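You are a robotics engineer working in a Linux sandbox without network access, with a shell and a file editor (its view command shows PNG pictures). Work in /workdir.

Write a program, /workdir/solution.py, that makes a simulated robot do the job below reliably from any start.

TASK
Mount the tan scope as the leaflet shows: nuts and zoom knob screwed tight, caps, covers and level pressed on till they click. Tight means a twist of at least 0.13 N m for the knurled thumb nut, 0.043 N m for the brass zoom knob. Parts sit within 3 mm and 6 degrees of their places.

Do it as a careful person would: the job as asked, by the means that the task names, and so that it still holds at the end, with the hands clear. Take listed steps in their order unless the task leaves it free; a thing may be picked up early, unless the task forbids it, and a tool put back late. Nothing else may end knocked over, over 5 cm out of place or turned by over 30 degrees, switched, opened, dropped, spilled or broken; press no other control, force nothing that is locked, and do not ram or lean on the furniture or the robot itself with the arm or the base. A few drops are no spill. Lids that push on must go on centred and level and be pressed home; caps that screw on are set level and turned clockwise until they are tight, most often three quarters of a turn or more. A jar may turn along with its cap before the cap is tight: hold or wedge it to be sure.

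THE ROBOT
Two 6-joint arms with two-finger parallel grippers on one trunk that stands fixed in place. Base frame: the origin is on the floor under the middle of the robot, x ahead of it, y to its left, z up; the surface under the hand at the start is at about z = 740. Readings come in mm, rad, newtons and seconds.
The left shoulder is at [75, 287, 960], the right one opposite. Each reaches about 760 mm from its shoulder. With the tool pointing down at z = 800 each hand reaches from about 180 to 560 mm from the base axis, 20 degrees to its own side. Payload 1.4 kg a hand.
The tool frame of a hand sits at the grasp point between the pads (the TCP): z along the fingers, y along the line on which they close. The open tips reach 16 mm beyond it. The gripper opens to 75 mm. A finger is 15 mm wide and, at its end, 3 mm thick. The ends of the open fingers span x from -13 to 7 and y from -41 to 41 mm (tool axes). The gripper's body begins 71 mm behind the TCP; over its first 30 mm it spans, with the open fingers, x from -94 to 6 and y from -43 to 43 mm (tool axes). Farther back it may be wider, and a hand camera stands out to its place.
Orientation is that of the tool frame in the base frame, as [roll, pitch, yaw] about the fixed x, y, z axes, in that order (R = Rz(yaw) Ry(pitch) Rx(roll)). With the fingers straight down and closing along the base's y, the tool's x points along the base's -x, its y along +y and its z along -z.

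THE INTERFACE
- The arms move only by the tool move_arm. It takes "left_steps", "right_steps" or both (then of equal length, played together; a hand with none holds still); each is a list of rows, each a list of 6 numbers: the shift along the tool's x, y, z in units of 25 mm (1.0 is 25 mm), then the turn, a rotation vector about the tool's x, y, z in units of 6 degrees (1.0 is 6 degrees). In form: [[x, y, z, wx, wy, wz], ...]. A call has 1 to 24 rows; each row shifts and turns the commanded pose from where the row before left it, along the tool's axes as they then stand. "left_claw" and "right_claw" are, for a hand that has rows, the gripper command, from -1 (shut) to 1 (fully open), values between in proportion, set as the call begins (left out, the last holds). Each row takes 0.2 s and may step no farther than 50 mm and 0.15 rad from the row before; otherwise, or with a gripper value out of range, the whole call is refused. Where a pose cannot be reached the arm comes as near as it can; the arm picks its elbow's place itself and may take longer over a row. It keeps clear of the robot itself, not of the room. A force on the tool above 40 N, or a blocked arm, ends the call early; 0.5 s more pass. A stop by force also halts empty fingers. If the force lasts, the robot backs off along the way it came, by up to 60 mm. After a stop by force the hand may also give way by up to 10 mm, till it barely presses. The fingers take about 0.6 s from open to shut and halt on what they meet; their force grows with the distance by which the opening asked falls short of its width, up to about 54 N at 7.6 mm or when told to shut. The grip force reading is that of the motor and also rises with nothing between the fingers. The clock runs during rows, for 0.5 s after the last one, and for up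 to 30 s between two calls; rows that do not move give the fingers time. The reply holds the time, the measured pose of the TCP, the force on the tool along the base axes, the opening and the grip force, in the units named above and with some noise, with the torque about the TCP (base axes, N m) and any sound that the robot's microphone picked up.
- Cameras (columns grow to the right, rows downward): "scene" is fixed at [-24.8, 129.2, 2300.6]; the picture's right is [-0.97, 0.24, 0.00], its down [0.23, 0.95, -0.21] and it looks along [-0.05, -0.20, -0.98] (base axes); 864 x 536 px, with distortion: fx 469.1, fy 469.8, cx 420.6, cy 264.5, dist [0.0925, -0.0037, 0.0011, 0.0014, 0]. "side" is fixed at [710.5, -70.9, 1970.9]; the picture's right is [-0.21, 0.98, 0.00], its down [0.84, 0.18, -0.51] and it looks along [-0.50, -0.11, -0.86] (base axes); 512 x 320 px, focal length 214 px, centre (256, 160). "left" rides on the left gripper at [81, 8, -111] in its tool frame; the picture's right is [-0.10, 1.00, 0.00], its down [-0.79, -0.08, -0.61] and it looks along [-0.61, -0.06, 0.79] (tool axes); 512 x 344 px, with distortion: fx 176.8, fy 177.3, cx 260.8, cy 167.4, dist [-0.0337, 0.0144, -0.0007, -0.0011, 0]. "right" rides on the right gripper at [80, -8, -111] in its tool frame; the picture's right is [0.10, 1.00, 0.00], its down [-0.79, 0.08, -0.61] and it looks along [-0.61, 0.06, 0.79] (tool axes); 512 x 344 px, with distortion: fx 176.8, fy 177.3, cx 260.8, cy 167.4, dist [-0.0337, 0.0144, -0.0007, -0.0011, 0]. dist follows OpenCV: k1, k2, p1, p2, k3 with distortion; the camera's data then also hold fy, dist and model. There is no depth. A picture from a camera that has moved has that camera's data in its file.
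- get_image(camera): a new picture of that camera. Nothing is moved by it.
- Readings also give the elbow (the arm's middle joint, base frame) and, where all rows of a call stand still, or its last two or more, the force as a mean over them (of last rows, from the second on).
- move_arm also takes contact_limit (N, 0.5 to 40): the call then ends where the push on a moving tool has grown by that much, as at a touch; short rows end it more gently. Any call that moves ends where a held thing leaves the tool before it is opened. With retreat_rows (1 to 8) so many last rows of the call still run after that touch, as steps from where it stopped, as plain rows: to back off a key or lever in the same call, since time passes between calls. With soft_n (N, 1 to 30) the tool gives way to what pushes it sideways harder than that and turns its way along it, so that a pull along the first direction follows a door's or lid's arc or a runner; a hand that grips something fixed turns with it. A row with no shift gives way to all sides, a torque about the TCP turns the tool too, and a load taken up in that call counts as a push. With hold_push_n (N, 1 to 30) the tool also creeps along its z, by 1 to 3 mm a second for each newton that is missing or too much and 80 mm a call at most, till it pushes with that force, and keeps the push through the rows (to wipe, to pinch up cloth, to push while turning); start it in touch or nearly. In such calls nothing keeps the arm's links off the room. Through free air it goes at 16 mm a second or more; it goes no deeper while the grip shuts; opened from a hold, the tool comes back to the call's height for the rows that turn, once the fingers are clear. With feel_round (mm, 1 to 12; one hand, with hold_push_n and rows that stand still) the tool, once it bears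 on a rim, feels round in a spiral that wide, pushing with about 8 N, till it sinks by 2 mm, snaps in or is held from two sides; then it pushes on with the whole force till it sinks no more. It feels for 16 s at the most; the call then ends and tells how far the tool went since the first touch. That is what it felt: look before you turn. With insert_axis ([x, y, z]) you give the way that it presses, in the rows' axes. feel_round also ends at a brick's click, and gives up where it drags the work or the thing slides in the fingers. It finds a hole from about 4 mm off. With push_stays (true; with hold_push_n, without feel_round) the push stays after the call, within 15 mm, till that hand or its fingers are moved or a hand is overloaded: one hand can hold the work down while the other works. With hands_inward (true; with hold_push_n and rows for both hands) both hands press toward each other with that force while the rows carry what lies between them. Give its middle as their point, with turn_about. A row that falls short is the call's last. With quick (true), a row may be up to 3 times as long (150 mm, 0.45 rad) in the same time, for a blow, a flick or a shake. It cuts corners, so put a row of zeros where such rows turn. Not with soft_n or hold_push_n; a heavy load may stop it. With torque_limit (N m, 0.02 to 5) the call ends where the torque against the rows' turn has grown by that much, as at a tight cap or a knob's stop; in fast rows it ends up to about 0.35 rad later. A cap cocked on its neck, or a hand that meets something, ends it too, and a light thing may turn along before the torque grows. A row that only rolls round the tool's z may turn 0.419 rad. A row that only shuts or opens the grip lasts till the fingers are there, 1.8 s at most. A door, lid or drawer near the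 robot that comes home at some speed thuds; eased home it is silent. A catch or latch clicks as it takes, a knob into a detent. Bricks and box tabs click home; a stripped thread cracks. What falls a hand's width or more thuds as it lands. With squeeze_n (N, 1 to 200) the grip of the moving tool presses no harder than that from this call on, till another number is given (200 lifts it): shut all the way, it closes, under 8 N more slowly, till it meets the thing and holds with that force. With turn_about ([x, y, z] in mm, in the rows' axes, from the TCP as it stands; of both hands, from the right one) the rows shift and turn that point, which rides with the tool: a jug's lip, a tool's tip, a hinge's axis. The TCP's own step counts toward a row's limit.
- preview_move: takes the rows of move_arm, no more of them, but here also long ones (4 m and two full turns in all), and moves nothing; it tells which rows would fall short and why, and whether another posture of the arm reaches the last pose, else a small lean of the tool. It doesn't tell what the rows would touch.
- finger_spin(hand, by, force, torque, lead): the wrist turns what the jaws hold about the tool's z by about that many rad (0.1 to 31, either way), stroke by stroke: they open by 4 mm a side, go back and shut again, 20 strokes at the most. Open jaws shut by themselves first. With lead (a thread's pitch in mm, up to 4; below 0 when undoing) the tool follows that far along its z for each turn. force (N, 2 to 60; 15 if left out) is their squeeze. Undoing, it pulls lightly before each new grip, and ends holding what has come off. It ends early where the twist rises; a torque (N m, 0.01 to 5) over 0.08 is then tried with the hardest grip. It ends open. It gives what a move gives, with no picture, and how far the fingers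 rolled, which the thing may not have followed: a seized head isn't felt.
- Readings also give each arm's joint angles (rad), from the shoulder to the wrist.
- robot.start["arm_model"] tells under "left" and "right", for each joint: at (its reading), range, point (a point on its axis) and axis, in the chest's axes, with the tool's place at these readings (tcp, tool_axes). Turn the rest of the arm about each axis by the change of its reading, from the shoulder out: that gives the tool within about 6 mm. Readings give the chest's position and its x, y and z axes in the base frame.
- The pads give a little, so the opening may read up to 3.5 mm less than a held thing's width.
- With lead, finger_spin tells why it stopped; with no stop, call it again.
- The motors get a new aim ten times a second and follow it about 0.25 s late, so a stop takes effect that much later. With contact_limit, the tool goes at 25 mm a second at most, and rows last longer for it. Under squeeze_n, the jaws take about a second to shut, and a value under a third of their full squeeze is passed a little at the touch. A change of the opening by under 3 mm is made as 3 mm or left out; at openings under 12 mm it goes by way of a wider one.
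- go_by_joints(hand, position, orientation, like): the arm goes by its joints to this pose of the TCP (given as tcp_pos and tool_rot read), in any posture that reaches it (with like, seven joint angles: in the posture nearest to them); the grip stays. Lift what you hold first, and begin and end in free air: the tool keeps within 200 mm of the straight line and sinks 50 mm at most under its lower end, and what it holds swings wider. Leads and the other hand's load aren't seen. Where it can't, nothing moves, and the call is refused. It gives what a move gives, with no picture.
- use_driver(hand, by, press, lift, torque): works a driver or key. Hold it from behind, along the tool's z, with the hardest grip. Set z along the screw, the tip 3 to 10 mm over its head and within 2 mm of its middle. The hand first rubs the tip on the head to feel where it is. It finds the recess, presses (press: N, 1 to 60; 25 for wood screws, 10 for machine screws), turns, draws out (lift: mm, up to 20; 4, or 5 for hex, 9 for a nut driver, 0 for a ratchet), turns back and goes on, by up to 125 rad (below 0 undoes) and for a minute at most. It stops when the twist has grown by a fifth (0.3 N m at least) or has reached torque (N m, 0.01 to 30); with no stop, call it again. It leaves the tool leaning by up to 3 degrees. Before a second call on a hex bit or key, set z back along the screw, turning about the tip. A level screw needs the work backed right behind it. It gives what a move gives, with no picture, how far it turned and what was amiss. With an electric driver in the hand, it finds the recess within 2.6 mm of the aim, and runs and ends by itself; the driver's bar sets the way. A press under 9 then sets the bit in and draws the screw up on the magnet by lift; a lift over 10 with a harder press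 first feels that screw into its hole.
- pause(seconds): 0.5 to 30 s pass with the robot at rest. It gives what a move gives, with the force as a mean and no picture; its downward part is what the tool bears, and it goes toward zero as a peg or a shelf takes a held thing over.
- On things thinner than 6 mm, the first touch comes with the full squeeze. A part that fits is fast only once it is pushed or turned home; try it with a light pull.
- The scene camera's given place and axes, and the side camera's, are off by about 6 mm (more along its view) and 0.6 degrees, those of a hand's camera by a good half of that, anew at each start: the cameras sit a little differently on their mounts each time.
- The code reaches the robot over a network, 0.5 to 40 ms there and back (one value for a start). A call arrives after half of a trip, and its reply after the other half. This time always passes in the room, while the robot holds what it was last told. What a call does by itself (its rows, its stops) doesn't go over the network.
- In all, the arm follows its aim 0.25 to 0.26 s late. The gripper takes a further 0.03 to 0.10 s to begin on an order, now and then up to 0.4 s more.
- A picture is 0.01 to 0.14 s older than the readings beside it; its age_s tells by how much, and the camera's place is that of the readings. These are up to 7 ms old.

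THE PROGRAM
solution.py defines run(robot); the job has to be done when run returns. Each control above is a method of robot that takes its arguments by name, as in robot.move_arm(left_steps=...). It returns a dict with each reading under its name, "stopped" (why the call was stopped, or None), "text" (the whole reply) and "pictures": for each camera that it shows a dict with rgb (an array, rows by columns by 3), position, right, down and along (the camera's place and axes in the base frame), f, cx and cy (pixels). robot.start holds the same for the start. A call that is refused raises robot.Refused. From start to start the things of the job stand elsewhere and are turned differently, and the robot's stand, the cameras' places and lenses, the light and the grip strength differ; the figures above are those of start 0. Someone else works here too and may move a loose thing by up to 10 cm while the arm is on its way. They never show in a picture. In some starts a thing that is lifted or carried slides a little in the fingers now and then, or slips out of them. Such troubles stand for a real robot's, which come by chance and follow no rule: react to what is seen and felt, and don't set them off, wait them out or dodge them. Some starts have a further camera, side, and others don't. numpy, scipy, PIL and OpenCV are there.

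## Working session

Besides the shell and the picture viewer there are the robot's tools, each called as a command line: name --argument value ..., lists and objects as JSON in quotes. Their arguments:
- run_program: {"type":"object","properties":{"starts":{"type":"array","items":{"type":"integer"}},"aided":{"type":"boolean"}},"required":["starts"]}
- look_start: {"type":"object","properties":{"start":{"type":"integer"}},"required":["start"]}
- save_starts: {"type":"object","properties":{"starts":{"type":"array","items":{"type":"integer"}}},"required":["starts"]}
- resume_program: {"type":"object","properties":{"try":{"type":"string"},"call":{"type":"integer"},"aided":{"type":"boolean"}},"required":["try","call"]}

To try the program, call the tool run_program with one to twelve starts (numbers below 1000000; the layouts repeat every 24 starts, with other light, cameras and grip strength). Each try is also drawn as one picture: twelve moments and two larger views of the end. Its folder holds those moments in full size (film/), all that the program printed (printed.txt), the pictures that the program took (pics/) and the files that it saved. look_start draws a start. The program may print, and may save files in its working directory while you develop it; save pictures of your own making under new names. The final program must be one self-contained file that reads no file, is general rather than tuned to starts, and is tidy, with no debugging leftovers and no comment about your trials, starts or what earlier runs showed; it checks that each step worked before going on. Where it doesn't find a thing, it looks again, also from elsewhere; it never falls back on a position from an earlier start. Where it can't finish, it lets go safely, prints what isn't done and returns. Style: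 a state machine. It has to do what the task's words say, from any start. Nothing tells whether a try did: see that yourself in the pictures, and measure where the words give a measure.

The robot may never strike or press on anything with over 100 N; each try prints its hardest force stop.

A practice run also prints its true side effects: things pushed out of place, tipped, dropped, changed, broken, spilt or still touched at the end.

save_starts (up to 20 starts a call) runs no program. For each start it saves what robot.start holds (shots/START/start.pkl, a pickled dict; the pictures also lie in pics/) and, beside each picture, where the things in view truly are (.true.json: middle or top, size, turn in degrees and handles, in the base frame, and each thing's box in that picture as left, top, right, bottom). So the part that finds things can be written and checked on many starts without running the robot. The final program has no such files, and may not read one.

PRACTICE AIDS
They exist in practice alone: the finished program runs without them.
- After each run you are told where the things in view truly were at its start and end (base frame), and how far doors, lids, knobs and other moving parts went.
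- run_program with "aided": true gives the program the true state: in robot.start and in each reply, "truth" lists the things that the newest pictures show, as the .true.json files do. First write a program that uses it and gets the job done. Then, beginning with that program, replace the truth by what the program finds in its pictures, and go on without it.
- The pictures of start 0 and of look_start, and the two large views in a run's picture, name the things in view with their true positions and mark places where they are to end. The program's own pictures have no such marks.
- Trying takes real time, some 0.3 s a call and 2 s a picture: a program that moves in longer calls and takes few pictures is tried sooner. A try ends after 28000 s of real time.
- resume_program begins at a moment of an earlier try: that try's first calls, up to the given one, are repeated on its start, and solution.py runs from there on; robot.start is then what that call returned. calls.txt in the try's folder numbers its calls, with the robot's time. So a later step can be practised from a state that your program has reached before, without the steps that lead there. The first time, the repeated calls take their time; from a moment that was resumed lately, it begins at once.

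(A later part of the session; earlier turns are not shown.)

```bash
cd /workdir; cat src/d_vision.py src/e_kinematics.py
```

```text
# ---------------------------------------------------------------------------
# Pictures: projection, ray casting and edge matching
# ---------------------------------------------------------------------------

# Brightness and two colour differences.
TO_OPPONENT = np.array([[0.33, 0.34, 0.33], [1.0, -1.0, 0.0], [0.45, 0.45, -0.9]])
PALETTE = np.array([look[0] for look in LOOKS.values()], float) @ TO_OPPONENT.T
SHADE_SPREAD, HUE_SPREAD, FLICKER = np.array([look[1:] for look in LOOKS.values()], float).T


def tone(opponent):
    """Log brightness and hue of colours."""
    bright = np.maximum(opponent[..., :1], 0) + 25
    return np.concatenate([np.log(bright), opponent[..., 1:] / bright], -1)


def misfit(tones, material, slack=0.0):
    """Squared distance of tones from a material's, in units of its spread."""
    gap = tones - tone(PALETTE)[material]
    return ((gap[..., 0] / SHADE_SPREAD[material]) ** 2
            + (gap[..., 1] ** 2 + gap[..., 2] ** 2) / (HUE_SPREAD[material] + slack) ** 2)


def likelihood(tones, material):
    """Log density of tones on a material, with heavy tails."""
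    return -3 * np.log1p(misfit(tones, material) / 4) - np.log(SHADE_SPREAD * HUE_SPREAD ** 2)[material]


def edge_filters():
    """For each pair of materials: the colour mix that rises by 1 from the first to the
    second, and how far that step stands out of the flicker."""
    step = PALETTE[None] - PALETTE[:, None]
    doubt = (SHADE_SPREAD * (PALETTE[:, 0] + 25)) ** 2
    doubt = np.minimum(doubt[None] + doubt[:, None], 1e4)
    step[..., 0] *= np.clip(1 - 0.8 * doubt / np.maximum(step[..., 0] ** 2, 1), 0, 1)
    noise = np.full(step.shape, 3.5 ** 2)
    noise[..., 0] = (FLICKER[None] ** 2 + FLICKER[:, None] ** 2) / 2
    power = (step ** 2 / noise).sum(-1)
    filters = step / noise / np.maximum(power, 1)[..., None]
    power[0, :] = power[:, 0] = 0
    return filters, np.sqrt(power)


EDGE_FILTER, EDGE_POWER = edge_filters()


class Picture:
    """One camera picture with its lens model."""

    def __init__(self, data):
        self.rgb = np.asarray(data["rgb"], np.float32)
        self.height, self.width = self.rgb.shape[:2]
        self.focal = np.array([data["f"], data.get("fy", data["f"])], float)
        self.centre = np.array([data["cx"], data["cy"]], float) - 0.5
        self.dist = np.array(data.get("dist", np.zeros(5)), float)
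        axes = np.array([data["right"], data["down"], data["along"]], float).T
        self.given = pose(data["position"], Rotation.from_matrix(axes).as_matrix())
        self.balance(np.ones(3))

    def balance(self, gain):
        """Takes the camera's brightness and colour cast out."""
        self.colour = cv2.GaussianBlur(self.rgb * np.float32(gain), (0, 0), 0.5)
        self.opponent = self.colour @ np.float32(TO_OPPONENT.T)

    def pixels(self, flat):
        """Pixels of points (x / z, y / z) of the camera's frame."""
        k1, k2, p1, p2, k3 = self.dist
        x, y = flat[..., 0], flat[..., 1]
        r2 = np.minimum(x * x + y * y, 4.0)
        scale = 1 + r2 * (k1 + r2 * (k2 + r2 * k3))
        bent = np.stack([x * scale + 2 * p1 * x * y + p2 * (r2 + 2 * x * x),
                         y * scale + p1 * (r2 + 2 * y * y) + 2 * p2 * x * y], -1)
        return bent * self.focal + self.centre

    def flat(self, pixels):
        pixels = np.asarray(pixels, float)
        flat = (pixels - self.centre) / self.focal
        for _ in range(6):
            flat = flat + (pixels - self.pixels(flat)) / self.focal
        return flat

    def inside(self, pixels, margin=2):
        return ((pixels >= margin) & (pixels < np.array([self.width, self.height]) - 1 - margin)).all(-1)

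    def sample(self, image, pixels):
        """Image values at an (n, m, 2) array of pixels."""
        pixels = np.float32(pixels)
        return cv2.remap(image, pixels[..., 0], pixels[..., 1], cv2.INTER_CUBIC,
                         borderMode=cv2.BORDER_REPLICATE)


def flatten(points):
    return points[..., :2] / np.maximum(points[..., 2:], 1e-3)


def rays_of(flat):
    return np.concatenate([flat, np.ones(flat.shape[:-1] + (1,))], -1)


def cast(bodies, flat):
    """First hit of each ray on (mesh, pose in the camera's frame) pairs.

    Gives the depth, the body's index (-1 for none), the material and the normal.
    """
    rays = np.float32(rays_of(flat))
    lengths = np.linalg.norm(rays, axis=1)
    depth = np.full(len(rays), np.inf)
    owner = np.full(len(rays), -1)
    material = np.zeros(len(rays), int)
    normal = np.zeros((len(rays), 3))
    for index, (mesh, frame) in enumerate(bodies):
        centre = apply(frame, mesh.centre)
        gap = centre @ centre - mesh.radius ** 2
        near = np.flatnonzero(rays @ centre > lengths * math.sqrt(gap)) if gap > 0 else np.arange(len(rays))
        if not len(near):
            continue
        corners = apply(frame, mesh.vertices)[mesh.faces]
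        normals = mesh.normals @ frame[:3, :3].T
        offsets = (normals * corners[:, 0]).sum(1)
        front = np.flatnonzero((offsets < -1e-6) & (corners[..., 2].max(1) > 1))
        if not len(front):
            continue
        corners = corners[front]
        walls = np.float32(unit(np.cross(corners, np.roll(corners, -1, 1))))
        for chunk in np.array_split(near, 1 + len(near) * len(front) // 400000):
            bundle = rays[chunk]
            hit = bundle @ walls[:, 0].T < 1e-6
            hit &= bundle @ walls[:, 1].T < 1e-6
            hit &= bundle @ walls[:, 2].T < 1e-6
            ray, face = np.divmod(np.flatnonzero(hit), len(front))
            ray, face = chunk[ray], front[face]
            distance = offsets[face] / np.minimum((rays[ray] * normals[face]).sum(1), -1e-9)
            order = np.argsort(-distance)
            order = order[distance[order] < depth[ray[order]]]
            ray, face = ray[order], face[order]
            depth[ray], owner[ray] = distance[order], index
            material[ray], normal[ray] = mesh.materials[face], normals[face]
    return depth, owner, material, normal


def edge_samples(mesh, frame, picture, spacing):
    """Points along the outlines and creases of a mesh, with their directions, in its own frame."""
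    vertices = apply(frame, mesh.vertices)
    facing = ((mesh.normals @ frame[:3, :3].T) * vertices[mesh.faces[:, 0]]).sum(1) < 0
    first, second = facing[mesh.edge_faces].T
    chosen = np.flatnonzero((first != second) | (mesh.sharp & first))
    start, end = vertices[mesh.edges[chosen, 0]], vertices[mesh.edges[chosen, 1]]
    ahead = np.maximum(start[:, 2], end[:, 2]) > 25
    chosen, start, end = chosen[ahead], start[ahead], end[ahead]
    with np.errstate(divide="ignore", invalid="ignore"):
        cut = (25 - start[:, 2]) / (end[:, 2] - start[:, 2])
    low, high = np.where(start[:, 2] < 25, cut, 0.0), np.where(end[:, 2] < 25, cut, 1.0)
    a, b = start + low[:, None] * (end - start), start + high[:, None] * (end - start)
    length = np.linalg.norm(flatten(a) - flatten(b), axis=1) * picture.focal[0]
    total = np.r_[0, np.cumsum(np.minimum(length / spacing, 150))]
    marks = np.arange(0.5, total[-1])
    k = np.searchsorted(total, marks) - 1
    share = (marks - total[k]) / (total[k + 1] - total[k])
    share = share / b[k, 2] / (share / b[k, 2] + (1 - share) / a[k, 2])
    start, end = mesh.vertices[mesh.edges[chosen[k], 0]], mesh.vertices[mesh.edges[chosen[k], 1]]
    return start + (low[k] + share * (high[k] - low[k]))[:, None] * (end - start), end - start


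class Edges:
    """The visible model edges of a scene, each with its match strength across the edge."""

    STEP = 0.5

    def __init__(self, picture, bodies, members, reach, spacing=2.0):
        """members are the indices of the bodies to be matched; reach and spacing are in pixels."""
        self.picture = picture
        rows = []
        for index in members:
            mesh, frame = bodies[index]
            local, tangent = edge_samples(mesh, frame, picture, spacing * (1 + mesh.radius / 300))
            rows.append((np.full(len(local), index), local, apply(frame, local), tangent @ frame[:3, :3].T))
        self.owner, self.local, self.points, tangent = (np.concatenate(column) for column in zip(*rows))
        self.flat = flatten(self.points)
        run = unit(tangent[:, :2] - self.flat * tangent[:, 2:])
        self.across = np.stack([-run[:, 1], run[:, 0]], 1)
        self.keep(picture.inside(picture.pixels(self.flat)) & (np.abs(self.flat) < 1.8).all(1))
        self.keep(cast(bodies, self.flat)[0] > self.points[:, 2] - 1.0)
        self.offsets = np.arange(-reach, reach + 0.01, self.STEP)
        self.strength = self.trust = np.zeros((0, len(self.offsets)))
        self.weight = self.outward = np.zeros(0)
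        if len(self.owner):
            self.measure(bodies)

    def keep(self, mask):
        for name, value in vars(self).items():
            if name != "offsets" and isinstance(value, np.ndarray):
                setattr(self, name, value[mask])

    def beside(self, offsets):
        steps = np.asarray(offsets)[None, :, None] / self.picture.focal[0]
        return self.flat[:, None] + steps * self.across[:, None]

    def measure(self, bodies):
        count = len(self.owner)
        depth, owner, material, normal = cast(bodies, self.beside([-2.4, -0.8, 0.8, 2.4]).reshape(-1, 2))
        depth, owner, material = (value.reshape(count, 4) for value in (depth, owner, material))
        normal = normal.reshape(count, 4, 3)
        wide = np.arange(self.offsets[0] - 2, self.offsets[-1] + 2.01, self.STEP)
        pixels = self.picture.pixels(self.beside(wide))
        line = self.picture.sample(self.picture.opponent, pixels)
        first, second = material[:, 1], material[:, 2]
        slope = line[:, 6:-2] - line[:, 2:-6]
        unsure = EDGE_POWER[first, second] < 4
        signed = np.maximum(np.einsum("nmc,nc->nm", slope, EDGE_FILTER[first, second]), 0)
        either = np.linalg.norm(slope, axis=2) / (25 + 2 * (FLICKER[first] + FLICKER[second]))[:, None]
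        tones = tone(line)
        slack = 0.1 * np.linalg.norm(tone(PALETTE)[first, 1:] - tone(PALETTE)[second, 1:], axis=1)[:, None]
        doubt = misfit(tones[:, :-8], first[:, None], slack) + misfit(tones[:, 8:], second[:, None], slack)
        strength = np.where(unsure[:, None], either, signed)
        self.trust = 1 / (1 + (doubt / 14) ** 2)
        self.strength = strength * self.picture.inside(pixels[:, 4:-4], 1)
        self.outward = 1.0 * (owner[:, 1] == self.owner) - (owner[:, 2] == self.owner)
        plain = material[:, 1] == material[:, 2]
        flush = plain & ((normal[:, 1] * normal[:, 2]).sum(1) > 0.8)
        crowded = ((material[:, 0] != material[:, 1]) | (material[:, 2] != material[:, 3]))
        hidden = ((depth[:, 1:3] < self.points[:, 2:] - 3) & (owner[:, 1:3] != self.owner[:, None])).any(1)
        self.weight = np.where(plain, 0.25, 1.0) * np.where(crowded, 0.4, 1.0) * np.where(unsure & ~plain, 0.4, 1.0)
        self.keep(~flush & ~hidden)

    def match(self, guess, spread):
        """Where the edge lies across each sample, near the guess, and how clearly it shows."""
        strength = self.strength
        peak = np.zeros(strength.shape, bool)
        peak[:, 1:-1] = (strength[:, 1:-1] >= strength[:, :-2]) & (strength[:, 1:-1] > strength[:, 2:])
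        away = (self.offsets[None] - guess[:, None]) / np.reshape(spread, (-1, 1))
        best = np.argmax(np.minimum(strength, 0.6) * self.trust * peak * np.exp(-0.5 * away ** 2), 1)
        rows = np.arange(len(best))
        best = np.clip(best, 1, len(self.offsets) - 2)
        left, middle, right = strength[rows, best - 1], strength[rows, best], strength[rows, best + 1]
        fine = np.clip(0.5 * (left - right) / np.minimum(left - 2 * middle + right, -1e-6), -1, 1)
        clarity = np.clip((middle - 0.08) / 0.25, 0, 1) * self.trust[rows, best] * peak[rows, best]
        return self.offsets[best] + fine * self.STEP, clarity

    def shift_of(self, points):
        """How far the samples have moved across their edges when they lie at these points."""
        return ((flatten(points) - self.flat) * self.across).sum(-1) * self.picture.focal[0]

    def gradient(self, points):
        """Pixels across the edge per millimetre along the camera's axes."""
        lateral = self.across * self.picture.focal[0] / points[:, 2:]
        return np.c_[lateral, -(lateral * flatten(points)).sum(1)]

    def jacobian(self, points, origin):
        """Pixels across the edge per unit of a twist about the origin."""
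        gradient = self.gradient(points)
        return np.c_[gradient, np.cross(points - origin, gradient)]

    def search(self, origin, doubt):
        """The twist within the doubt (a covariance) that best lays the edges on the picture's."""
        values, vectors = np.linalg.eigh(doubt)
        root = vectors * np.sqrt(np.maximum(values, 0))
        slopes = self.jacobian(self.points, origin) @ root / self.STEP
        gain = np.float32(self.weight[:, None] * self.trust * np.minimum(self.strength, 0.6))
        rows, middle = np.arange(len(gain)), len(self.offsets) // 2
        draws = np.random.default_rng(0)
        mean, scatter = np.zeros(6), 1.3 * np.eye(6)
        for _ in range(7):
            blur = max(0.35 * math.sqrt(((slopes @ scatter) ** 2).sum(1).mean()), 1.0)
            table = cv2.GaussianBlur(gain, (0, 1), blur) * math.sqrt(blur)
            tries = mean + draws.standard_normal((240, 6)) @ scatter.T
            columns = np.clip(np.rint(tries @ slopes.T).astype(int) + middle, 0, 2 * middle)
            scores = table[rows, columns].mean(1) - 0.002 * (tries ** 2).sum(1)
            best = tries[np.argsort(-scores)[:24]]
            mean = best.mean(0)
            scatter = np.linalg.cholesky(0.75 * np.cov(best.T) + 0.25 * scatter @ scatter.T)
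        return root @ mean


class Fit:
    """Some bodies of a scene fitted to a picture as one rigid thing.

    The twist is about the first body's origin, along the camera's axes. 'share' is the part of
    the outline that was found, 'amount' how much outline there was to find.
    """

    def __init__(self, picture, bodies, members, doubt, accept=None):
        self.origin, self.swell = bodies[members[0]][1][:3, 3], bodies[members[0]][0].swell
        self.twist, self.share, self.amount = np.zeros(6), 0.0, 0.0
        self.information = self.pull = None
        edges = self.edges(picture, bodies, members, 3.0, accept)
        if edges.weight.sum() < 6:
            return
        slopes = edges.jacobian(edges.points, self.origin)
        blur = math.sqrt(np.percentile(((slopes @ doubt) * slopes).sum(1), 80))
        if blur > 1.0:
            wide = self.edges(picture, bodies, members, min(round(2.7 * blur + 2), 30), accept)
            self.twist = wide.search(self.origin, doubt)
        for spreads in ((2.5, 1.8), (1.5, 1.2, 1.2)):
            if self.twist.any():
                edges = self.edges(picture, bodies, members, 4.0, accept)
            if edges.weight.sum() < 6:
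                return
            self.refine(edges, doubt, spreads)
        self.amount = edges.weight.sum()

    def motion(self):
        return nudged(pose(self.origin), self.twist) @ pose(-self.origin)

    def edges(self, picture, bodies, members, reach, accept):
        motion = self.motion()
        moved = [(mesh, motion @ frame if index in members else frame) for index, (mesh, frame) in enumerate(bodies)]
        edges = Edges(picture, moved, members, reach)
        if accept:
            edges.keep(accept(edges))
        return edges

    def refine(self, edges, doubt, spreads):
        """Robust Gauss-Newton steps; the whole outline may seem a little swollen or shrunk."""
        unmoved = apply(inverse(self.motion()), edges.points)
        for spread in spreads:
            points = apply(self.motion(), unmoved)
            expected = edges.shift_of(points)
            found, clarity = edges.match(expected, spread)
            miss = found - expected
            weight = edges.weight * clarity / (1 + (2 * miss / spread) ** 2)
            self.share = (edges.weight * clarity * np.exp(-0.5 * (miss / 0.9) ** 2)).sum() / edges.weight.sum()
            slopes = np.c_[edges.jacobian(points, self.origin + self.twist[:3]), edges.outward]
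            information = slopes.T @ (slopes * weight[:, None]) / 0.6 ** 2
            pull = slopes.T @ (weight * miss) / 0.6 ** 2
            swell = information[:6, 6] / (information[6, 6] + 1 / self.swell ** 2)
            self.information = information[:6, :6] - np.outer(swell, information[6, :6])
            self.pull = pull[:6] - swell * pull[6] + self.information @ self.twist
            self.twist = doubt @ np.linalg.solve(np.eye(6) + self.information @ doubt, self.pull)


# ---------------------------------------------------------------------------
# Kinematics of one arm: swing, shoulder, elbow, wrist pitch, wrist lean, roll
# ---------------------------------------------------------------------------

SHOULDER = {"left": np.array([60.0, 300.0, 960.0]), "right": np.array([60.0, -300.0, 960.0])}
HIP, UPPER_ARM, FOREARM, WRIST_LINK = 20.0, 264.0, np.array([245.0, 0.0, 60.0]), 74.0
WRIST_TO_TCP = np.array([44.0, 0.0, 166.3])
LOWEST = np.array([-1.7, -1.53, 0.3, -1.53, -1.53, -2.05])
HIGHEST = np.array([1.7, 2.05, 3.05, 1.53, 1.53, 2.05])
STIFFNESS = 1000 * np.array([290.0, 290.0, 200.0, 16.0, 15.0, 8.0])  # N mm for each radian


def joints_from_reading(side, angles):
    sign = 1 if side == "right" else -1
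    return np.array([sign * angles[0], angles[1], angles[3], angles[4],
                     sign * (math.pi / 2 - angles[5]), -sign * angles[6]])


def chain(side, joints):
    """The tool's pose, and a point on each joint's axis with that axis."""
    swing = turn(Z * joints[0])
    shoulder = SHOULDER[side] + swing[:, 0] * HIP
    elbow = shoulder + swing @ turn(Y * joints[1])[:, 2] * UPPER_ARM
    knuckle = elbow + swing @ turn(Y * (joints[1] + joints[2] - math.pi / 2)) @ FOREARM
    pitched = swing @ turn(Y * (joints[1:4].sum() - math.pi))
    wrist = knuckle - pitched[:, 2] * WRIST_LINK
    leaned = pitched @ turn(X * joints[4])
    axes = leaned @ turn(Z * joints[5]) @ DOWN
    return (pose(wrist + axes @ WRIST_TO_TCP, axes),
            np.array([SHOULDER[side], shoulder, elbow, knuckle, wrist, wrist]),
            np.array([Z, swing[:, 1], swing[:, 1], swing[:, 1], pitched[:, 0], leaned[:, 2]]))


def forward(side, joints):
    return chain(side, joints)[0]


def solve(side, tools):
    """Joints for one tool pose or a stack of them; past full stretch the elbow goes beyond its limit."""
    axes = tools[..., :3, :3]
    wrist = tools[..., :3, 3] - axes @ WRIST_TO_TCP - SHOULDER[side]
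    swing = np.arctan2(wrist[..., 1], wrist[..., 0])
    level = axes @ DOWN
    cos, sin = np.cos(swing)[..., None], np.sin(swing)[..., None]
    ahead = cos * level[..., 0, :] + sin * level[..., 1, :]
    aside = cos * level[..., 1, :] - sin * level[..., 0, :]
    pitch = np.arctan2(ahead[..., 2], level[..., 2, 2])
    out = np.hypot(wrist[..., 0], wrist[..., 1]) - HIP + WRIST_LINK * np.sin(pitch)
    up = wrist[..., 2] + WRIST_LINK * np.cos(pitch)
    forearm = norm(FOREARM)
    fold = (out ** 2 + up ** 2 - UPPER_ARM ** 2 - forearm ** 2) / (2 * UPPER_ARM * forearm)
    bend = np.arccos(np.clip(fold, -1, 1))
    shoulder = np.arctan2(out, up) - np.arctan2(forearm * np.sin(bend), UPPER_ARM + forearm * np.cos(bend))
    elbow = bend + math.atan2(FOREARM[2], FOREARM[0])
    return np.stack([swing, shoulder, elbow - np.maximum(fold - 1, 0), pitch + math.pi - shoulder - elbow,
                     -np.arcsin(np.clip(aside[..., 2], -1, 1)), np.arctan2(aside[..., 0], aside[..., 1])], -1)


def room_in_joints(joints):
    """Distance to the nearest joint limit; a nearly straight elbow counts as one."""
    room = np.minimum(joints - LOWEST, HIGHEST - joints)
    room[..., 2] = np.minimum(room[..., 2], (joints[..., 2] - LOWEST[2] - 0.1) / 3)
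    return room.min(-1)


def gravity_torques(tool, points, axes, load):
    """N m on each joint from the links' weight and a load (kg) at the fingers."""
    masses = [(1, 1.47, points[1:3].mean(0)), (2, 0.98, points[2:4].mean(0)), (3, 0.87, points[4]),
              (5, 0.7, apply(tool, (-41, 0, -91))), (5, load, tool[:3, 3])]
    torques = np.zeros(6)
    for last, mass, centre in masses:
        moments = (np.cross(centre - points, -Z) * axes).sum(1)
        torques[:last + 1] += 9.81e-3 * mass * moments[:last + 1]
    return torques
```

```bash
cd /workdir; cat src/f_belief.py src/g_arm.py src/h_world.py
```

```text
# ---------------------------------------------------------------------------
# What is known of the scene: a tree of frames with one Kalman filter over their errors
# ---------------------------------------------------------------------------

def spreads(shift, degrees):
    """Standard deviations of a twist."""
    return np.r_[np.broadcast_to(shift, 3), np.broadcast_to(degrees, 3) * DEG]


def carried_to(point):
    """Takes a twist about the base's origin to the same motion about the point."""
    matrix = np.eye(6)
    matrix[:3, 3:] = np.cross(np.eye(3), point).T
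    return matrix


def both(rotation):
    return np.kron(np.eye(2), rotation[:3, :3])


class Belief:
    """The covariance of all frames' errors; corrections go straight into the frames."""

    def __init__(self):
        self.cover = np.zeros((0, 0))
        self.frames = []

    def enrol(self, frame, spread):
        slot = slice(len(self.cover), len(self.cover) + len(spread))
        self.cover = np.pad(self.cover, (0, len(spread)))
        self.cover[slot, slot] = np.diag(spread ** 2)
        self.frames.append(frame)
        return slot

    def rewrite(self, slot, rows):
        """The errors in the slot become these combinations of all present errors."""
        self.cover[slot] = rows @ self.cover
        self.cover[:, slot] = self.cover @ rows.T

    def learn(self, rows, information, pull):
        """Takes in a measurement of 'rows' times the errors, given in information form."""
        cross = self.cover @ rows.T
        gain = cross @ np.linalg.inv(np.eye(len(rows)) + information @ rows @ cross)
        self.cover = self.cover - gain @ information @ cross.T
        self.cover = (self.cover + self.cover.T) / 2
        correction = gain @ pull
        for frame in self.frames:
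            frame.correct(correction[frame.slot])


class Frame:
    """A pose in its parent's frame; its error is a twist along the parent's axes."""

    def __init__(self, belief, parent, local, spread):
        self.belief, self.parent, self.local = belief, parent, local
        self.slot = belief.enrol(self, spread)

    @property
    def pose(self):
        return self.parent.pose @ self.local if self.parent else self.local

    def correct(self, twist):
        self.local = nudged(self.local, twist)

    def own_motion(self):
        return carried_to(-self.pose[:3, 3]) @ both(self.parent.pose if self.parent else np.eye(4))

    def motion(self):
        """This frame's twist about the base's origin for each error."""
        rows = self.parent.motion() if self.parent else np.zeros((6, len(self.belief.cover)))
        rows[:, self.slot] += self.own_motion()
        return rows

    def motion_against(self, other):
        """This frame's twist about its own origin, along the other's axes, for each error."""
        return both(other.pose).T @ carried_to(self.pose[:3, 3]) @ (self.motion() - other.motion())

    def doubt_against(self, other):
        rows = self.motion_against(other)
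        return rows @ self.belief.cover @ rows.T

    def loosen(self, spread):
        self.belief.cover[self.slot, self.slot] += np.diag(spread ** 2)

    def forget(self, keep, spread):
        """Scales the error down, by one factor or one for each part, and adds fresh doubt."""
        rows = np.zeros((6, len(self.belief.cover)))
        rows[:, self.slot] = np.eye(6) * keep
        self.belief.rewrite(self.slot, rows)
        self.loosen(spread)

    def set(self, parent, local, spread):
        self.parent, self.local = parent, local
        self.forget(0.0, spread)

    def hand_to(self, parent):
        """From now on the frame moves with another parent."""
        rows = self.motion_against(parent)
        self.local = inverse(parent.pose) @ self.pose
        self.parent = parent
        self.belief.rewrite(self.slot, rows)


class Body(Frame):
    """A frame with a shape. It takes part in the scene once it has been found."""

    def __init__(self, belief, kind, parent=None, spread=None):
        super().__init__(belief, parent, pose(), spreads(0, 0) if spread is None else spread)
        self.kind = kind
        self.found = spread is not None

    @property
    def mesh(self):
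        return SHAPES[self.kind]


class Linkage:
    """Where an arm's links truly are: each joint has an offset, some backlash and some sag."""

    SPREAD = DEG * np.r_[[1.8] * 6, 0.12, 0, 0, 0, 0.1, 0.1, 0, 0.06, 0.08, 0.2, 0.2, 0]
    EXPECTED = DEG * np.r_[[0.0] * 6, 0.2, 0, 0, 0, 0.05, 0.05, 0, 0.08, 0.08, 0.1, 0.1, 0]

    def __init__(self, belief, side):
        self.belief, self.side = belief, side
        self.slot = belief.enrol(self, self.SPREAD)
        self.values = self.EXPECTED.copy()
        self.lag, self.load = np.zeros(6), 0.0
        self.joints = self.reading = self.pose = None

    def lag_at(self, joints):
        """On which side of its backlash each joint will be after a steady move to these angles."""
        return np.clip(self.lag + (joints - self.joints) / np.maximum(self.values[6:12], 0.08 * DEG), -1, 1)

    def causes(self, joints, lag):
        torques = gravity_torques(*chain(self.side, joints), self.load)
        return np.c_[np.eye(6), -np.diag(lag), np.diag(torques)]

    def follow(self, joints, reading):
        if self.joints is not None:
            self.lag = self.lag_at(joints)
        self.joints, self.reading = joints, reading
        self.effects = self.causes(joints, self.lag)
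        self.residue = inverse(forward(self.side, joints)) @ reading
        self.correct(0.0)

    def correct(self, change):
        self.values = self.values + change
        self.true_joints = self.joints + self.effects @ self.values
        tool, self.points, self.axes = chain(self.side, self.true_joints)
        self.pose = tool @ self.residue

    def motion(self):
        rows = np.zeros((6, len(self.belief.cover)))
        rows[:, self.slot] = np.r_[np.cross(self.points, self.axes).T, self.axes.T] @ self.effects
        return rows

    def joints_for(self, links):
        """The joint readings at which the last link truly has this pose; may be a stack."""
        true = solve(self.side, links @ inverse(self.residue))
        if true.ndim > 1:
            return true - self.values[:6]
        lag = np.clip(self.lag + (true - self.true_joints) / (0.06 * DEG), -1, 1)
        return true - self.causes(true, lag) @ self.values


# ---------------------------------------------------------------------------
# One arm: its readings, its moves and its fingers
# ---------------------------------------------------------------------------

WIDEST = 75.0
SCOPE_WEIGHT = 0.55
PLAY = spreads(1.2, 0.25)
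STILL = [0.0] * 6


class Trouble(Exception):
    """A step went wrong in a way that looking again may mend."""


def reading_of(reply, side):
    return pose(reply[side + "_tcp_pos"], Rotation.from_euler("xyz", reply[side + "_tool_rot"]).as_matrix())


class Hand(Frame):
    """The tool frame: the last link and a little play that changes as the arm moves."""

    kind, found, opening = "hand", True, WIDEST

    @property
    def mesh(self):
        return hand_shape(round(self.opening, 1))


class Arm:
    def __init__(self, robot, belief, side):
        self.robot, self.side = robot, side
        self.sign = 1 if side == "left" else -1
        self.links = Linkage(belief, side)
        self.hand = Hand(belief, self.links, pose(), PLAY)
        self.command = reading_of(robot.start, side)
        self.mount = inverse(self.command) @ Picture(robot.start["pictures"][side]).given
        self.camera = Frame(belief, self.hand, self.mount, spreads((3, 2.5, 4), 0.3))
        self.held = self.held_width = self.gain = None
        self.trim, self.heard = np.zeros(6), []
        self.links.follow(joints_from_reading(side, robot.start[side + "_joint angles"]), self.command)
        self.take(robot.start)

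    @property
    def tool(self):
        return self.hand.pose

    def follow(self, joints, reading):
        keep = math.exp(-travel_of(twist_between(self.links.reading, reading)) / 300)
        lag = self.links.lag
        self.links.follow(joints, reading)
        self.hand.correct(-(1 - keep) * twist_between(pose(), self.hand.local))
        self.hand.forget(keep, PLAY * math.sqrt(1.005 - keep ** 2 + 0.02 * abs(lag - self.links.lag)[0]))

    def take(self, reply):
        """Takes in the readings after a call."""
        self.follow(joints_from_reading(self.side, reply[self.side + "_joint angles"]), reading_of(reply, self.side))
        self.hand.opening = reply[self.side + "_gripper_width"]
        self.stopped, self.text = reply.get("stopped"), reply.get("text", "")
        self.heard += [line for line in self.text.splitlines() if line.startswith("heard")]

    def picture(self):
        """A new picture. Its camera's place tells whether the arm has crept since the last readings."""
        picture = Picture(self.robot.get_image(camera=self.side)["pictures"][self.side])
        reading, links = picture.given @ inverse(self.mount), self.links
        if travel_of(twist_between(links.reading, reading)) > 0.6:
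            self.follow(solve(self.side, reading @ inverse(links.residue)), reading)
        return picture

    def joints_for(self, tools):
        return self.links.joints_for(tools @ inverse(self.hand.local))

    def tool_at(self, joints):
        true = joints + self.links.effects @ self.links.values
        return forward(self.side, true) @ self.links.residue @ self.hand.local

    def reading_at(self, joints):
        return forward(self.side, joints) @ self.links.residue

    def command_for(self, tool, force=(0, 0, 0)):
        """The command under which the soft joints hold the tool at a pose while it pushes with a force."""
        joints = self.joints_for(tool)
        _, points, axes = chain(self.side, joints)
        bend = np.cross(axes, tool[:3, 3] - points) @ force / STIFFNESS
        return nudged(self.reading_at(joints + bend), self.trim)

    def send(self, rows, opening=None, **options):
        options[self.side + "_steps"] = rows
        if opening is not None:
            options[self.side + "_claw"] = float(np.clip(2 * opening / WIDEST - 1, -1, 1))
        self.take(self.robot.move_arm(**options))

    def drive(self, commands, rest=0, step=45.0, **options):
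        """Takes the commanded pose through these poses, a row or more each; False if the move was stopped."""
        rows = []
        for command in commands:
            start, twist = self.command, twist_between(self.command, command)
            count = math.ceil(max(norm(twist[:3]) / step, norm(twist[3:]) / (0.4 if "quick" in options else 0.14), 0.1))
            for share in np.arange(1, count + 1) / count:
                move = inverse(self.command) @ nudged(start, share * twist)
                rows.append(np.r_[move[:3, 3] / 25, rotvec(move) / (6 * DEG)].tolist())
                self.command = nudged(start, share * twist)
        rows += [STILL] * rest
        for part in np.array_split(rows, math.ceil(len(rows) / 24)):
            self.send(part.tolist(), **options)
            if self.stopped or "short" in self.text:
                self.command = self.links.reading
                return False
        return True

    def glide(self, tool, step=10.0, gain=1.0, **options):
        """Moves the tool straight to a pose, 'step' millimetres a row at most."""
        twist = gain * twist_between(self.links.reading, self.reading_at(self.joints_for(tool)))
        count = max(math.ceil(norm(twist[:3]) / step), math.ceil(norm(twist[3:]) / (step / 100)), 1)
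        return self.drive([nudged(self.command, twist * k / count) for k in range(1, count + 1)], **options)

    def miss(self, tool):
        twist = twist_between(self.tool, tool)
        return math.hypot(norm(twist[:3]), 25 * norm(twist[3:]))

    def settle(self, tool, within=1.0, tries=4):
        """The joints stick and slip, so the last millimetre takes several cautious steps."""
        for _ in range(tries):
            miss = self.miss(tool)
            if miss < within or norm(self.command[:3, 3] - self.links.reading[:3, 3]) > 14:
                break
            self.glide(tool, 6.0, max(0.55, 1 - 1 / miss))
        self.trim = twist_between(self.links.reading, self.command)
        return self.miss(tool)

    def sweep(self, path, **options):
        """Follows a finely sampled joint path, easing in and out."""
        commands = [self.command] + [self.reading_at(joints) for joints in path[1:]]
        steps = [twist_between(a, b) for a, b in zip(commands, commands[1:])]
        length = np.r_[0, np.cumsum([max(norm(step[:3]) / 42, norm(step[3:]) / 0.13) for step in steps])]
        count = math.ceil(length[-1] + 2)
        speeds = np.minimum(np.minimum(np.arange(1, count + 1) / 2, np.arange(count, 0, -1) / 3), 1)
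        rows = []
        for mark in np.cumsum(speeds) / speeds.sum() * length[-1]:
            k = min(np.searchsorted(length, mark), len(steps)) - 1
            rows.append(nudged(commands[k], steps[k] * (mark - length[k]) / max(length[k + 1] - length[k], 1e-9)))
        arrived = self.drive(rows, rest=1, **options)
        # After a stop the command is known only roughly, and every rest in free air tells a little about it.
        self.command = nudged(self.command, 0.25 * twist_between(self.command, self.links.reading))
        return arrived

    def fingers(self, opening, **options):
        self.send([STILL], opening=opening, **options)
        return self.hand.opening

    def pick_up(self, part, grip):
        """The shut pads centre the part and square it; along them it stays where it was seen."""
        part.hand_to(self.hand)
        ideal = inverse(grip.local)
        seen, point = part.mesh.nearest_spin(part.local, ideal), apply(ideal, grip.point)
        slip = (apply(seen, grip.point) - point) * (1, 0, 1)
        part.local = pose(point + slip, turn(Y * twist_between(ideal, seen)[4])) @ pose(-point) @ ideal
        part.forget(np.array([1, 0, 1, 0, 1, 0]), spreads((0.6, 0.2, 0.6), (0.4, 2, 0.4)))
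        self.held, self.held_width = part, self.hand.opening
        self.links.load = SCOPE_WEIGHT if part.kind == "scope" else 0.0

    def grips(self):
        return self.hand.opening > max(self.held_width - 6, 2)


# ---------------------------------------------------------------------------
# The scene: looking at it and keeping clear of it
# ---------------------------------------------------------------------------

TABLE_TOP = 740.0
LYING = spreads((2, 2, 0.6), (1.5, 1.5, 8))
PROPPED = spreads((3, 3, 4), (10, 10, 8))
PART_KINDS = ["scope", "red strap", "plain strap", "nut", "nut", "nut", "nut", "knob",
              "large cap", "small cap", "big cover", "small cover", "level"]


def fingertips_only(edges):
    return (edges.local[:, 2] > -38) & (edges.local[:, 0] > -30) & (edges.outward != 0)


class World:
    def __init__(self, robot):
        self.belief = belief = Belief()
        self.arms = [Arm(robot, belief, side) for side in ("left", "right")]
        self.board = Body(belief, "board", spread=spreads(0, 0))
        self.table = Body(belief, "table", self.board, spreads(0, 0))
        self.stands = Body(belief, "stands", self.board, spreads((0.5, 0.5, 0.2), 0.03))
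        self.jig = Body(belief, "jig", self.board, spreads((1, 1, 0.2), (0.1, 0.1, 0.3)))
        self.fixtures = [self.board, self.table, self.stands, self.jig]
        self.parts = [Body(belief, kind) for kind in PART_KINDS]

    def part(self, kind):
        return next(part for part in self.parts if part.kind == kind)

    def other(self, arm):
        return self.arms[arm is self.arms[0]]

    def bodies(self):
        return [body for body in self.fixtures + self.parts + [arm.hand for arm in self.arms] if body.found]

    def resting(self):
        """The parts that have been found and aren't in a hand."""
        return [part for part in self.parts if part.found and not isinstance(part.parent, Hand)]

    def on_board(self, body):
        return inverse(self.board.pose) @ body.pose

    def scene(self, arm):
        """Each body's mesh and its pose before an arm's camera."""
        eye = inverse(arm.camera.pose)
        return [(body.mesh, eye @ body.pose) for body in self.bodies()]

    def locate_board(self, pictures):
        """Lays one picture of each hand flat on the table and slides the board's outline over their green."""
        cell, top = 6.0, TABLE_TOP + BOARD_THICKNESS
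        places = np.moveaxis(np.mgrid[40:820:cell, -800:800:cell, top:top + 1], 0, -1)[:, :, 0]
        green = np.zeros(places.shape[:2], np.float32)
        for arm, picture in zip(self.arms, pictures):
            flat = flatten(apply(inverse(arm.camera.pose), places))
            pixels = picture.pixels(flat)
            tones = tone(picture.sample(picture.opponent, pixels))
            seen = picture.inside(pixels) & (np.abs(flat) < 1.8).all(-1) & (tones[..., 0] > math.log(80))
            green += np.clip((0.04 - tones[..., 1]) / 0.06, -1, 1) * seen
        half = np.rint(BOARD_HALF / cell).astype(int) + 8
        offsets = np.moveaxis(np.mgrid[-half[0]:half[0] + 1, -half[1]:half[1] + 1], 0, -1) * cell
        best = 0.0
        for yaw in range(-9, 10, 3):
            beyond = (np.abs(offsets @ rot(Z, yaw)[:2, :2]) - BOARD_HALF).max(-1)
            scores = cv2.matchTemplate(green, np.float32((beyond < 0) - 0.7 * (np.abs(beyond - 20) < 20)), cv2.TM_CCORR)
            if scores.max() > best:
                best = scores.max()
                middle = places[tuple(np.unravel_index(scores.argmax(), scores.shape) + half)]
                self.board.set(None, pose(middle, rot(Z, yaw)), spreads((22, 22, 2), (0.1, 0.1, 2.5)))
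        return best * cell ** 2 > BOARD_HALF.prod()

    def picture(self, arm, picture):
        """A new picture with the colour cast taken out, by the board's green."""
        picture = picture or arm.picture()
        pixels = np.mgrid[4:picture.width:9, 4:picture.height:9].reshape(2, -1).T
        material = cast(self.scene(arm), picture.flat(pixels))[2]
        colours = picture.rgb[pixels[:, 1], pixels[:, 0]][material == MATERIAL["green"]]
        colours = colours[(colours[:, 1] > 0.97 * colours.max(1)) & (colours[:, 1] > 45)]
        if len(colours) > 60:
            arm.gain = np.array(LOOKS["green"][0]) / np.median(colours, 0)
        picture.balance(np.ones(3) if arm.gain is None else arm.gain)
        return picture

    def fit(self, arm, picture, group, jolt=None):
        """Fits bodies to a picture as one; a jolt is further doubt of the first, along its parent's axes."""
        bodies, body = self.bodies(), group[0]
        doubt = body.doubt_against(arm.camera) + self.bias(arm, body)
        if jolt is not None:
            axes = both(arm.camera.pose).T @ both(body.parent.pose if body.parent else np.eye(4))
            doubt = doubt + axes @ np.diag(jolt ** 2) @ axes.T
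        return Fit(picture, self.scene(arm), [bodies.index(member) for member in group], doubt,
                   fingertips_only if body.kind == "hand" else None)

    def bias(self, arm, body):
        """The covariance of what a fit gets wrong however long the outline is."""
        place = apply(inverse(arm.camera.pose), body.pose[:3, 3])
        sight, distance = unit(place), norm(place)
        size = 2 * body.mesh.radius * 177 / distance
        result = np.diag(spreads(0.05 + distance / 1000, 0.1 + 8 / body.mesh.radius) ** 2)
        result[:3, :3] += np.outer(sight, sight) * (distance * (0.002 + 0.35 / size)) ** 2
        return result

    def learn(self, arm, body, fit, extra=None):
        bias = self.bias(arm, body) + (0 if extra is None else np.diag(extra ** 2))
        soften = np.linalg.inv(np.eye(6) + fit.information @ bias)
        self.belief.learn(body.motion_against(arm.camera), soften @ fit.information, soften @ fit.pull)

    def jolt_of(self, body):
        """How far a body may have been moved unnoticed."""
        if body is self.board:
            return spreads((4, 4, 0.1), (0.02, 0.02, 0.6))
        if body is self.jig:
            return spreads((4, 4, 0.1), (0.05, 0.05, 3))
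        if isinstance(body.parent, Hand):
            return spreads((2.5, 0.3, 2.5), (1, 8, 1))
        return spreads((2.5, 2.5, 1.5), (3, 3, 5))

    def look(self, arm, watch=(), picture=None):
        """Takes a picture and corrects the belief by it. Watched bodies may have been jolted."""
        picture = self.picture(arm, picture)
        if np.trace(self.board.doubt_against(arm.camera)[3:, 3:]) > (1.2 * DEG) ** 2:
            standing = [part for part in self.resting() if part.parent is self.board]
            fit = self.fit(arm, picture, [self.board, self.stands, self.jig] + standing)
            if fit.share > 0.2:
                self.learn(arm, self.board, fit, spreads(1.0, 0.3))
        fits = {}
        for body in [self.jig, self.board, self.stands] + self.resting() + [arm.held or arm.hand]:
            fit = self.fit(arm, picture, [body])
            if fit.share < 0.62 and fit.amount > 15 and body in (self.jig, self.board, arm.held, *watch):
                wide = self.fit(arm, picture, [body], self.jolt_of(body))
                if wide.amount > 15 and wide.share > max(1.2 * fit.share + 0.05, 0.35):
                    body.loosen(self.jolt_of(body))
                    fit = wide
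            if fit.share > 0.25 and fit.amount > 10:
                self.learn(arm, body, fit)
            fits[body] = fit
        return View(self, arm, picture, fits)

    def floor_at(self, point):
        """The height of what a thing would lie on at this point of the board's frame."""
        if (np.abs(apply(inverse(self.jig.local), point)[:2]) < (45, 100)).all():
            return PLATE_TOP
        return 0.0 if (np.abs(point[:2]) < BOARD_HALF).all() else -BOARD_THICKNESS

    def lie_of(self, mesh, local):
        """How freely a loose part may lie: over an edge it can be propped up at any slant."""
        floors = {self.floor_at(point) for point in apply(local, box_corners(*zip(mesh.hull.low, mesh.hull.high)))}
        return LYING if len(floors) == 1 else PROPPED


class View:
    """A picture with each body's fit, and the places that the board and the hands had before its camera."""

    def __init__(self, world, arm, picture, fits):
        self.picture, self.fits = picture, fits
        self.eye = inverse(arm.camera.pose) @ world.board.pose
        self.moving = [(body.mesh, inverse(arm.camera.pose) @ body.pose)
                       for other in world.arms for body in (other.hand, other.held) if body]
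        self.sightings = {}


class Clearance:
    """Measures how far the hand stays from what stands on the table now, and from some (mesh, pose) pairs."""

    def __init__(self, world, without=(), besides=()):
        things = [(body.mesh, body.pose) for body in [world.stands, world.jig] + world.resting() if body not in without]
        self.things = np.vstack([apply(frame, mesh.cloud) for mesh, frame in things + list(besides)])
        self.points = np.vstack([self.things, apply(world.board.pose, BOARD_RIM)]).T.copy()
        self.to_board = inverse(world.board.pose)

    def over_floor(self, corners, tools):
        """How far each corner is from the board and the table, at one tool pose or a stack of them."""
        frames = self.to_board @ tools
        x, y, z = np.moveaxis(frames[..., :3, :3] @ corners.T + frames[..., :3, 3:], -2, 0)
        beside = np.maximum(np.abs(x) - BOARD_HALF[0], np.abs(y) - BOARD_HALF[1])
        return np.minimum(z + BOARD_THICKNESS, np.maximum(z, beside))

    def gaps(self, hulls, tool, limits):
        """Each hull's distance from the table and the things on it, up to its limit."""
        corners = [hull.corners for hull in hulls]
        every, starts = np.vstack(corners), np.cumsum([0] + [len(part) for part in corners[:-1]])
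        floors = np.minimum.reduceat(self.over_floor(every, tool), starts)
        extent, undo = apply(tool, every), inverse(tool)
        near = undo[:3, :3] @ within(self.points, extent.min(0) - 25, extent.max(0) + 25) + undo[:3, 3:]
        return np.minimum(floors, [hull.distance(near, limit) for hull, limit in zip(hulls, limits)])

    def of(self, hulls, tool):
        return self.gaps(hulls, tool, [25.0] * len(hulls)).min()

    def of_hand(self, hulls, tool):
        """The fingertips' clearance; the rest of the hand needs more, so its clearance counts less."""
        return (self.gaps(hulls, tool, 8 * HULL_MARGINS) / HULL_MARGINS).min()

    def overhang(self, tool):
        """How far the hand reaches out over the board's far side and ends, where other things may stand."""
        corners = apply(self.to_board @ tool, np.vstack([hull.corners for hull in hand_hulls(40, 40)]))
        far = corners[:, 0] - 0.3 * corners[:, 2] - BOARD_HALF[0]
        ends = np.abs(corners[:, 1]) - 0.5 * corners[:, 2] - BOARD_HALF[1]
        return max(far.max(), ends.max(), 0.0)
```

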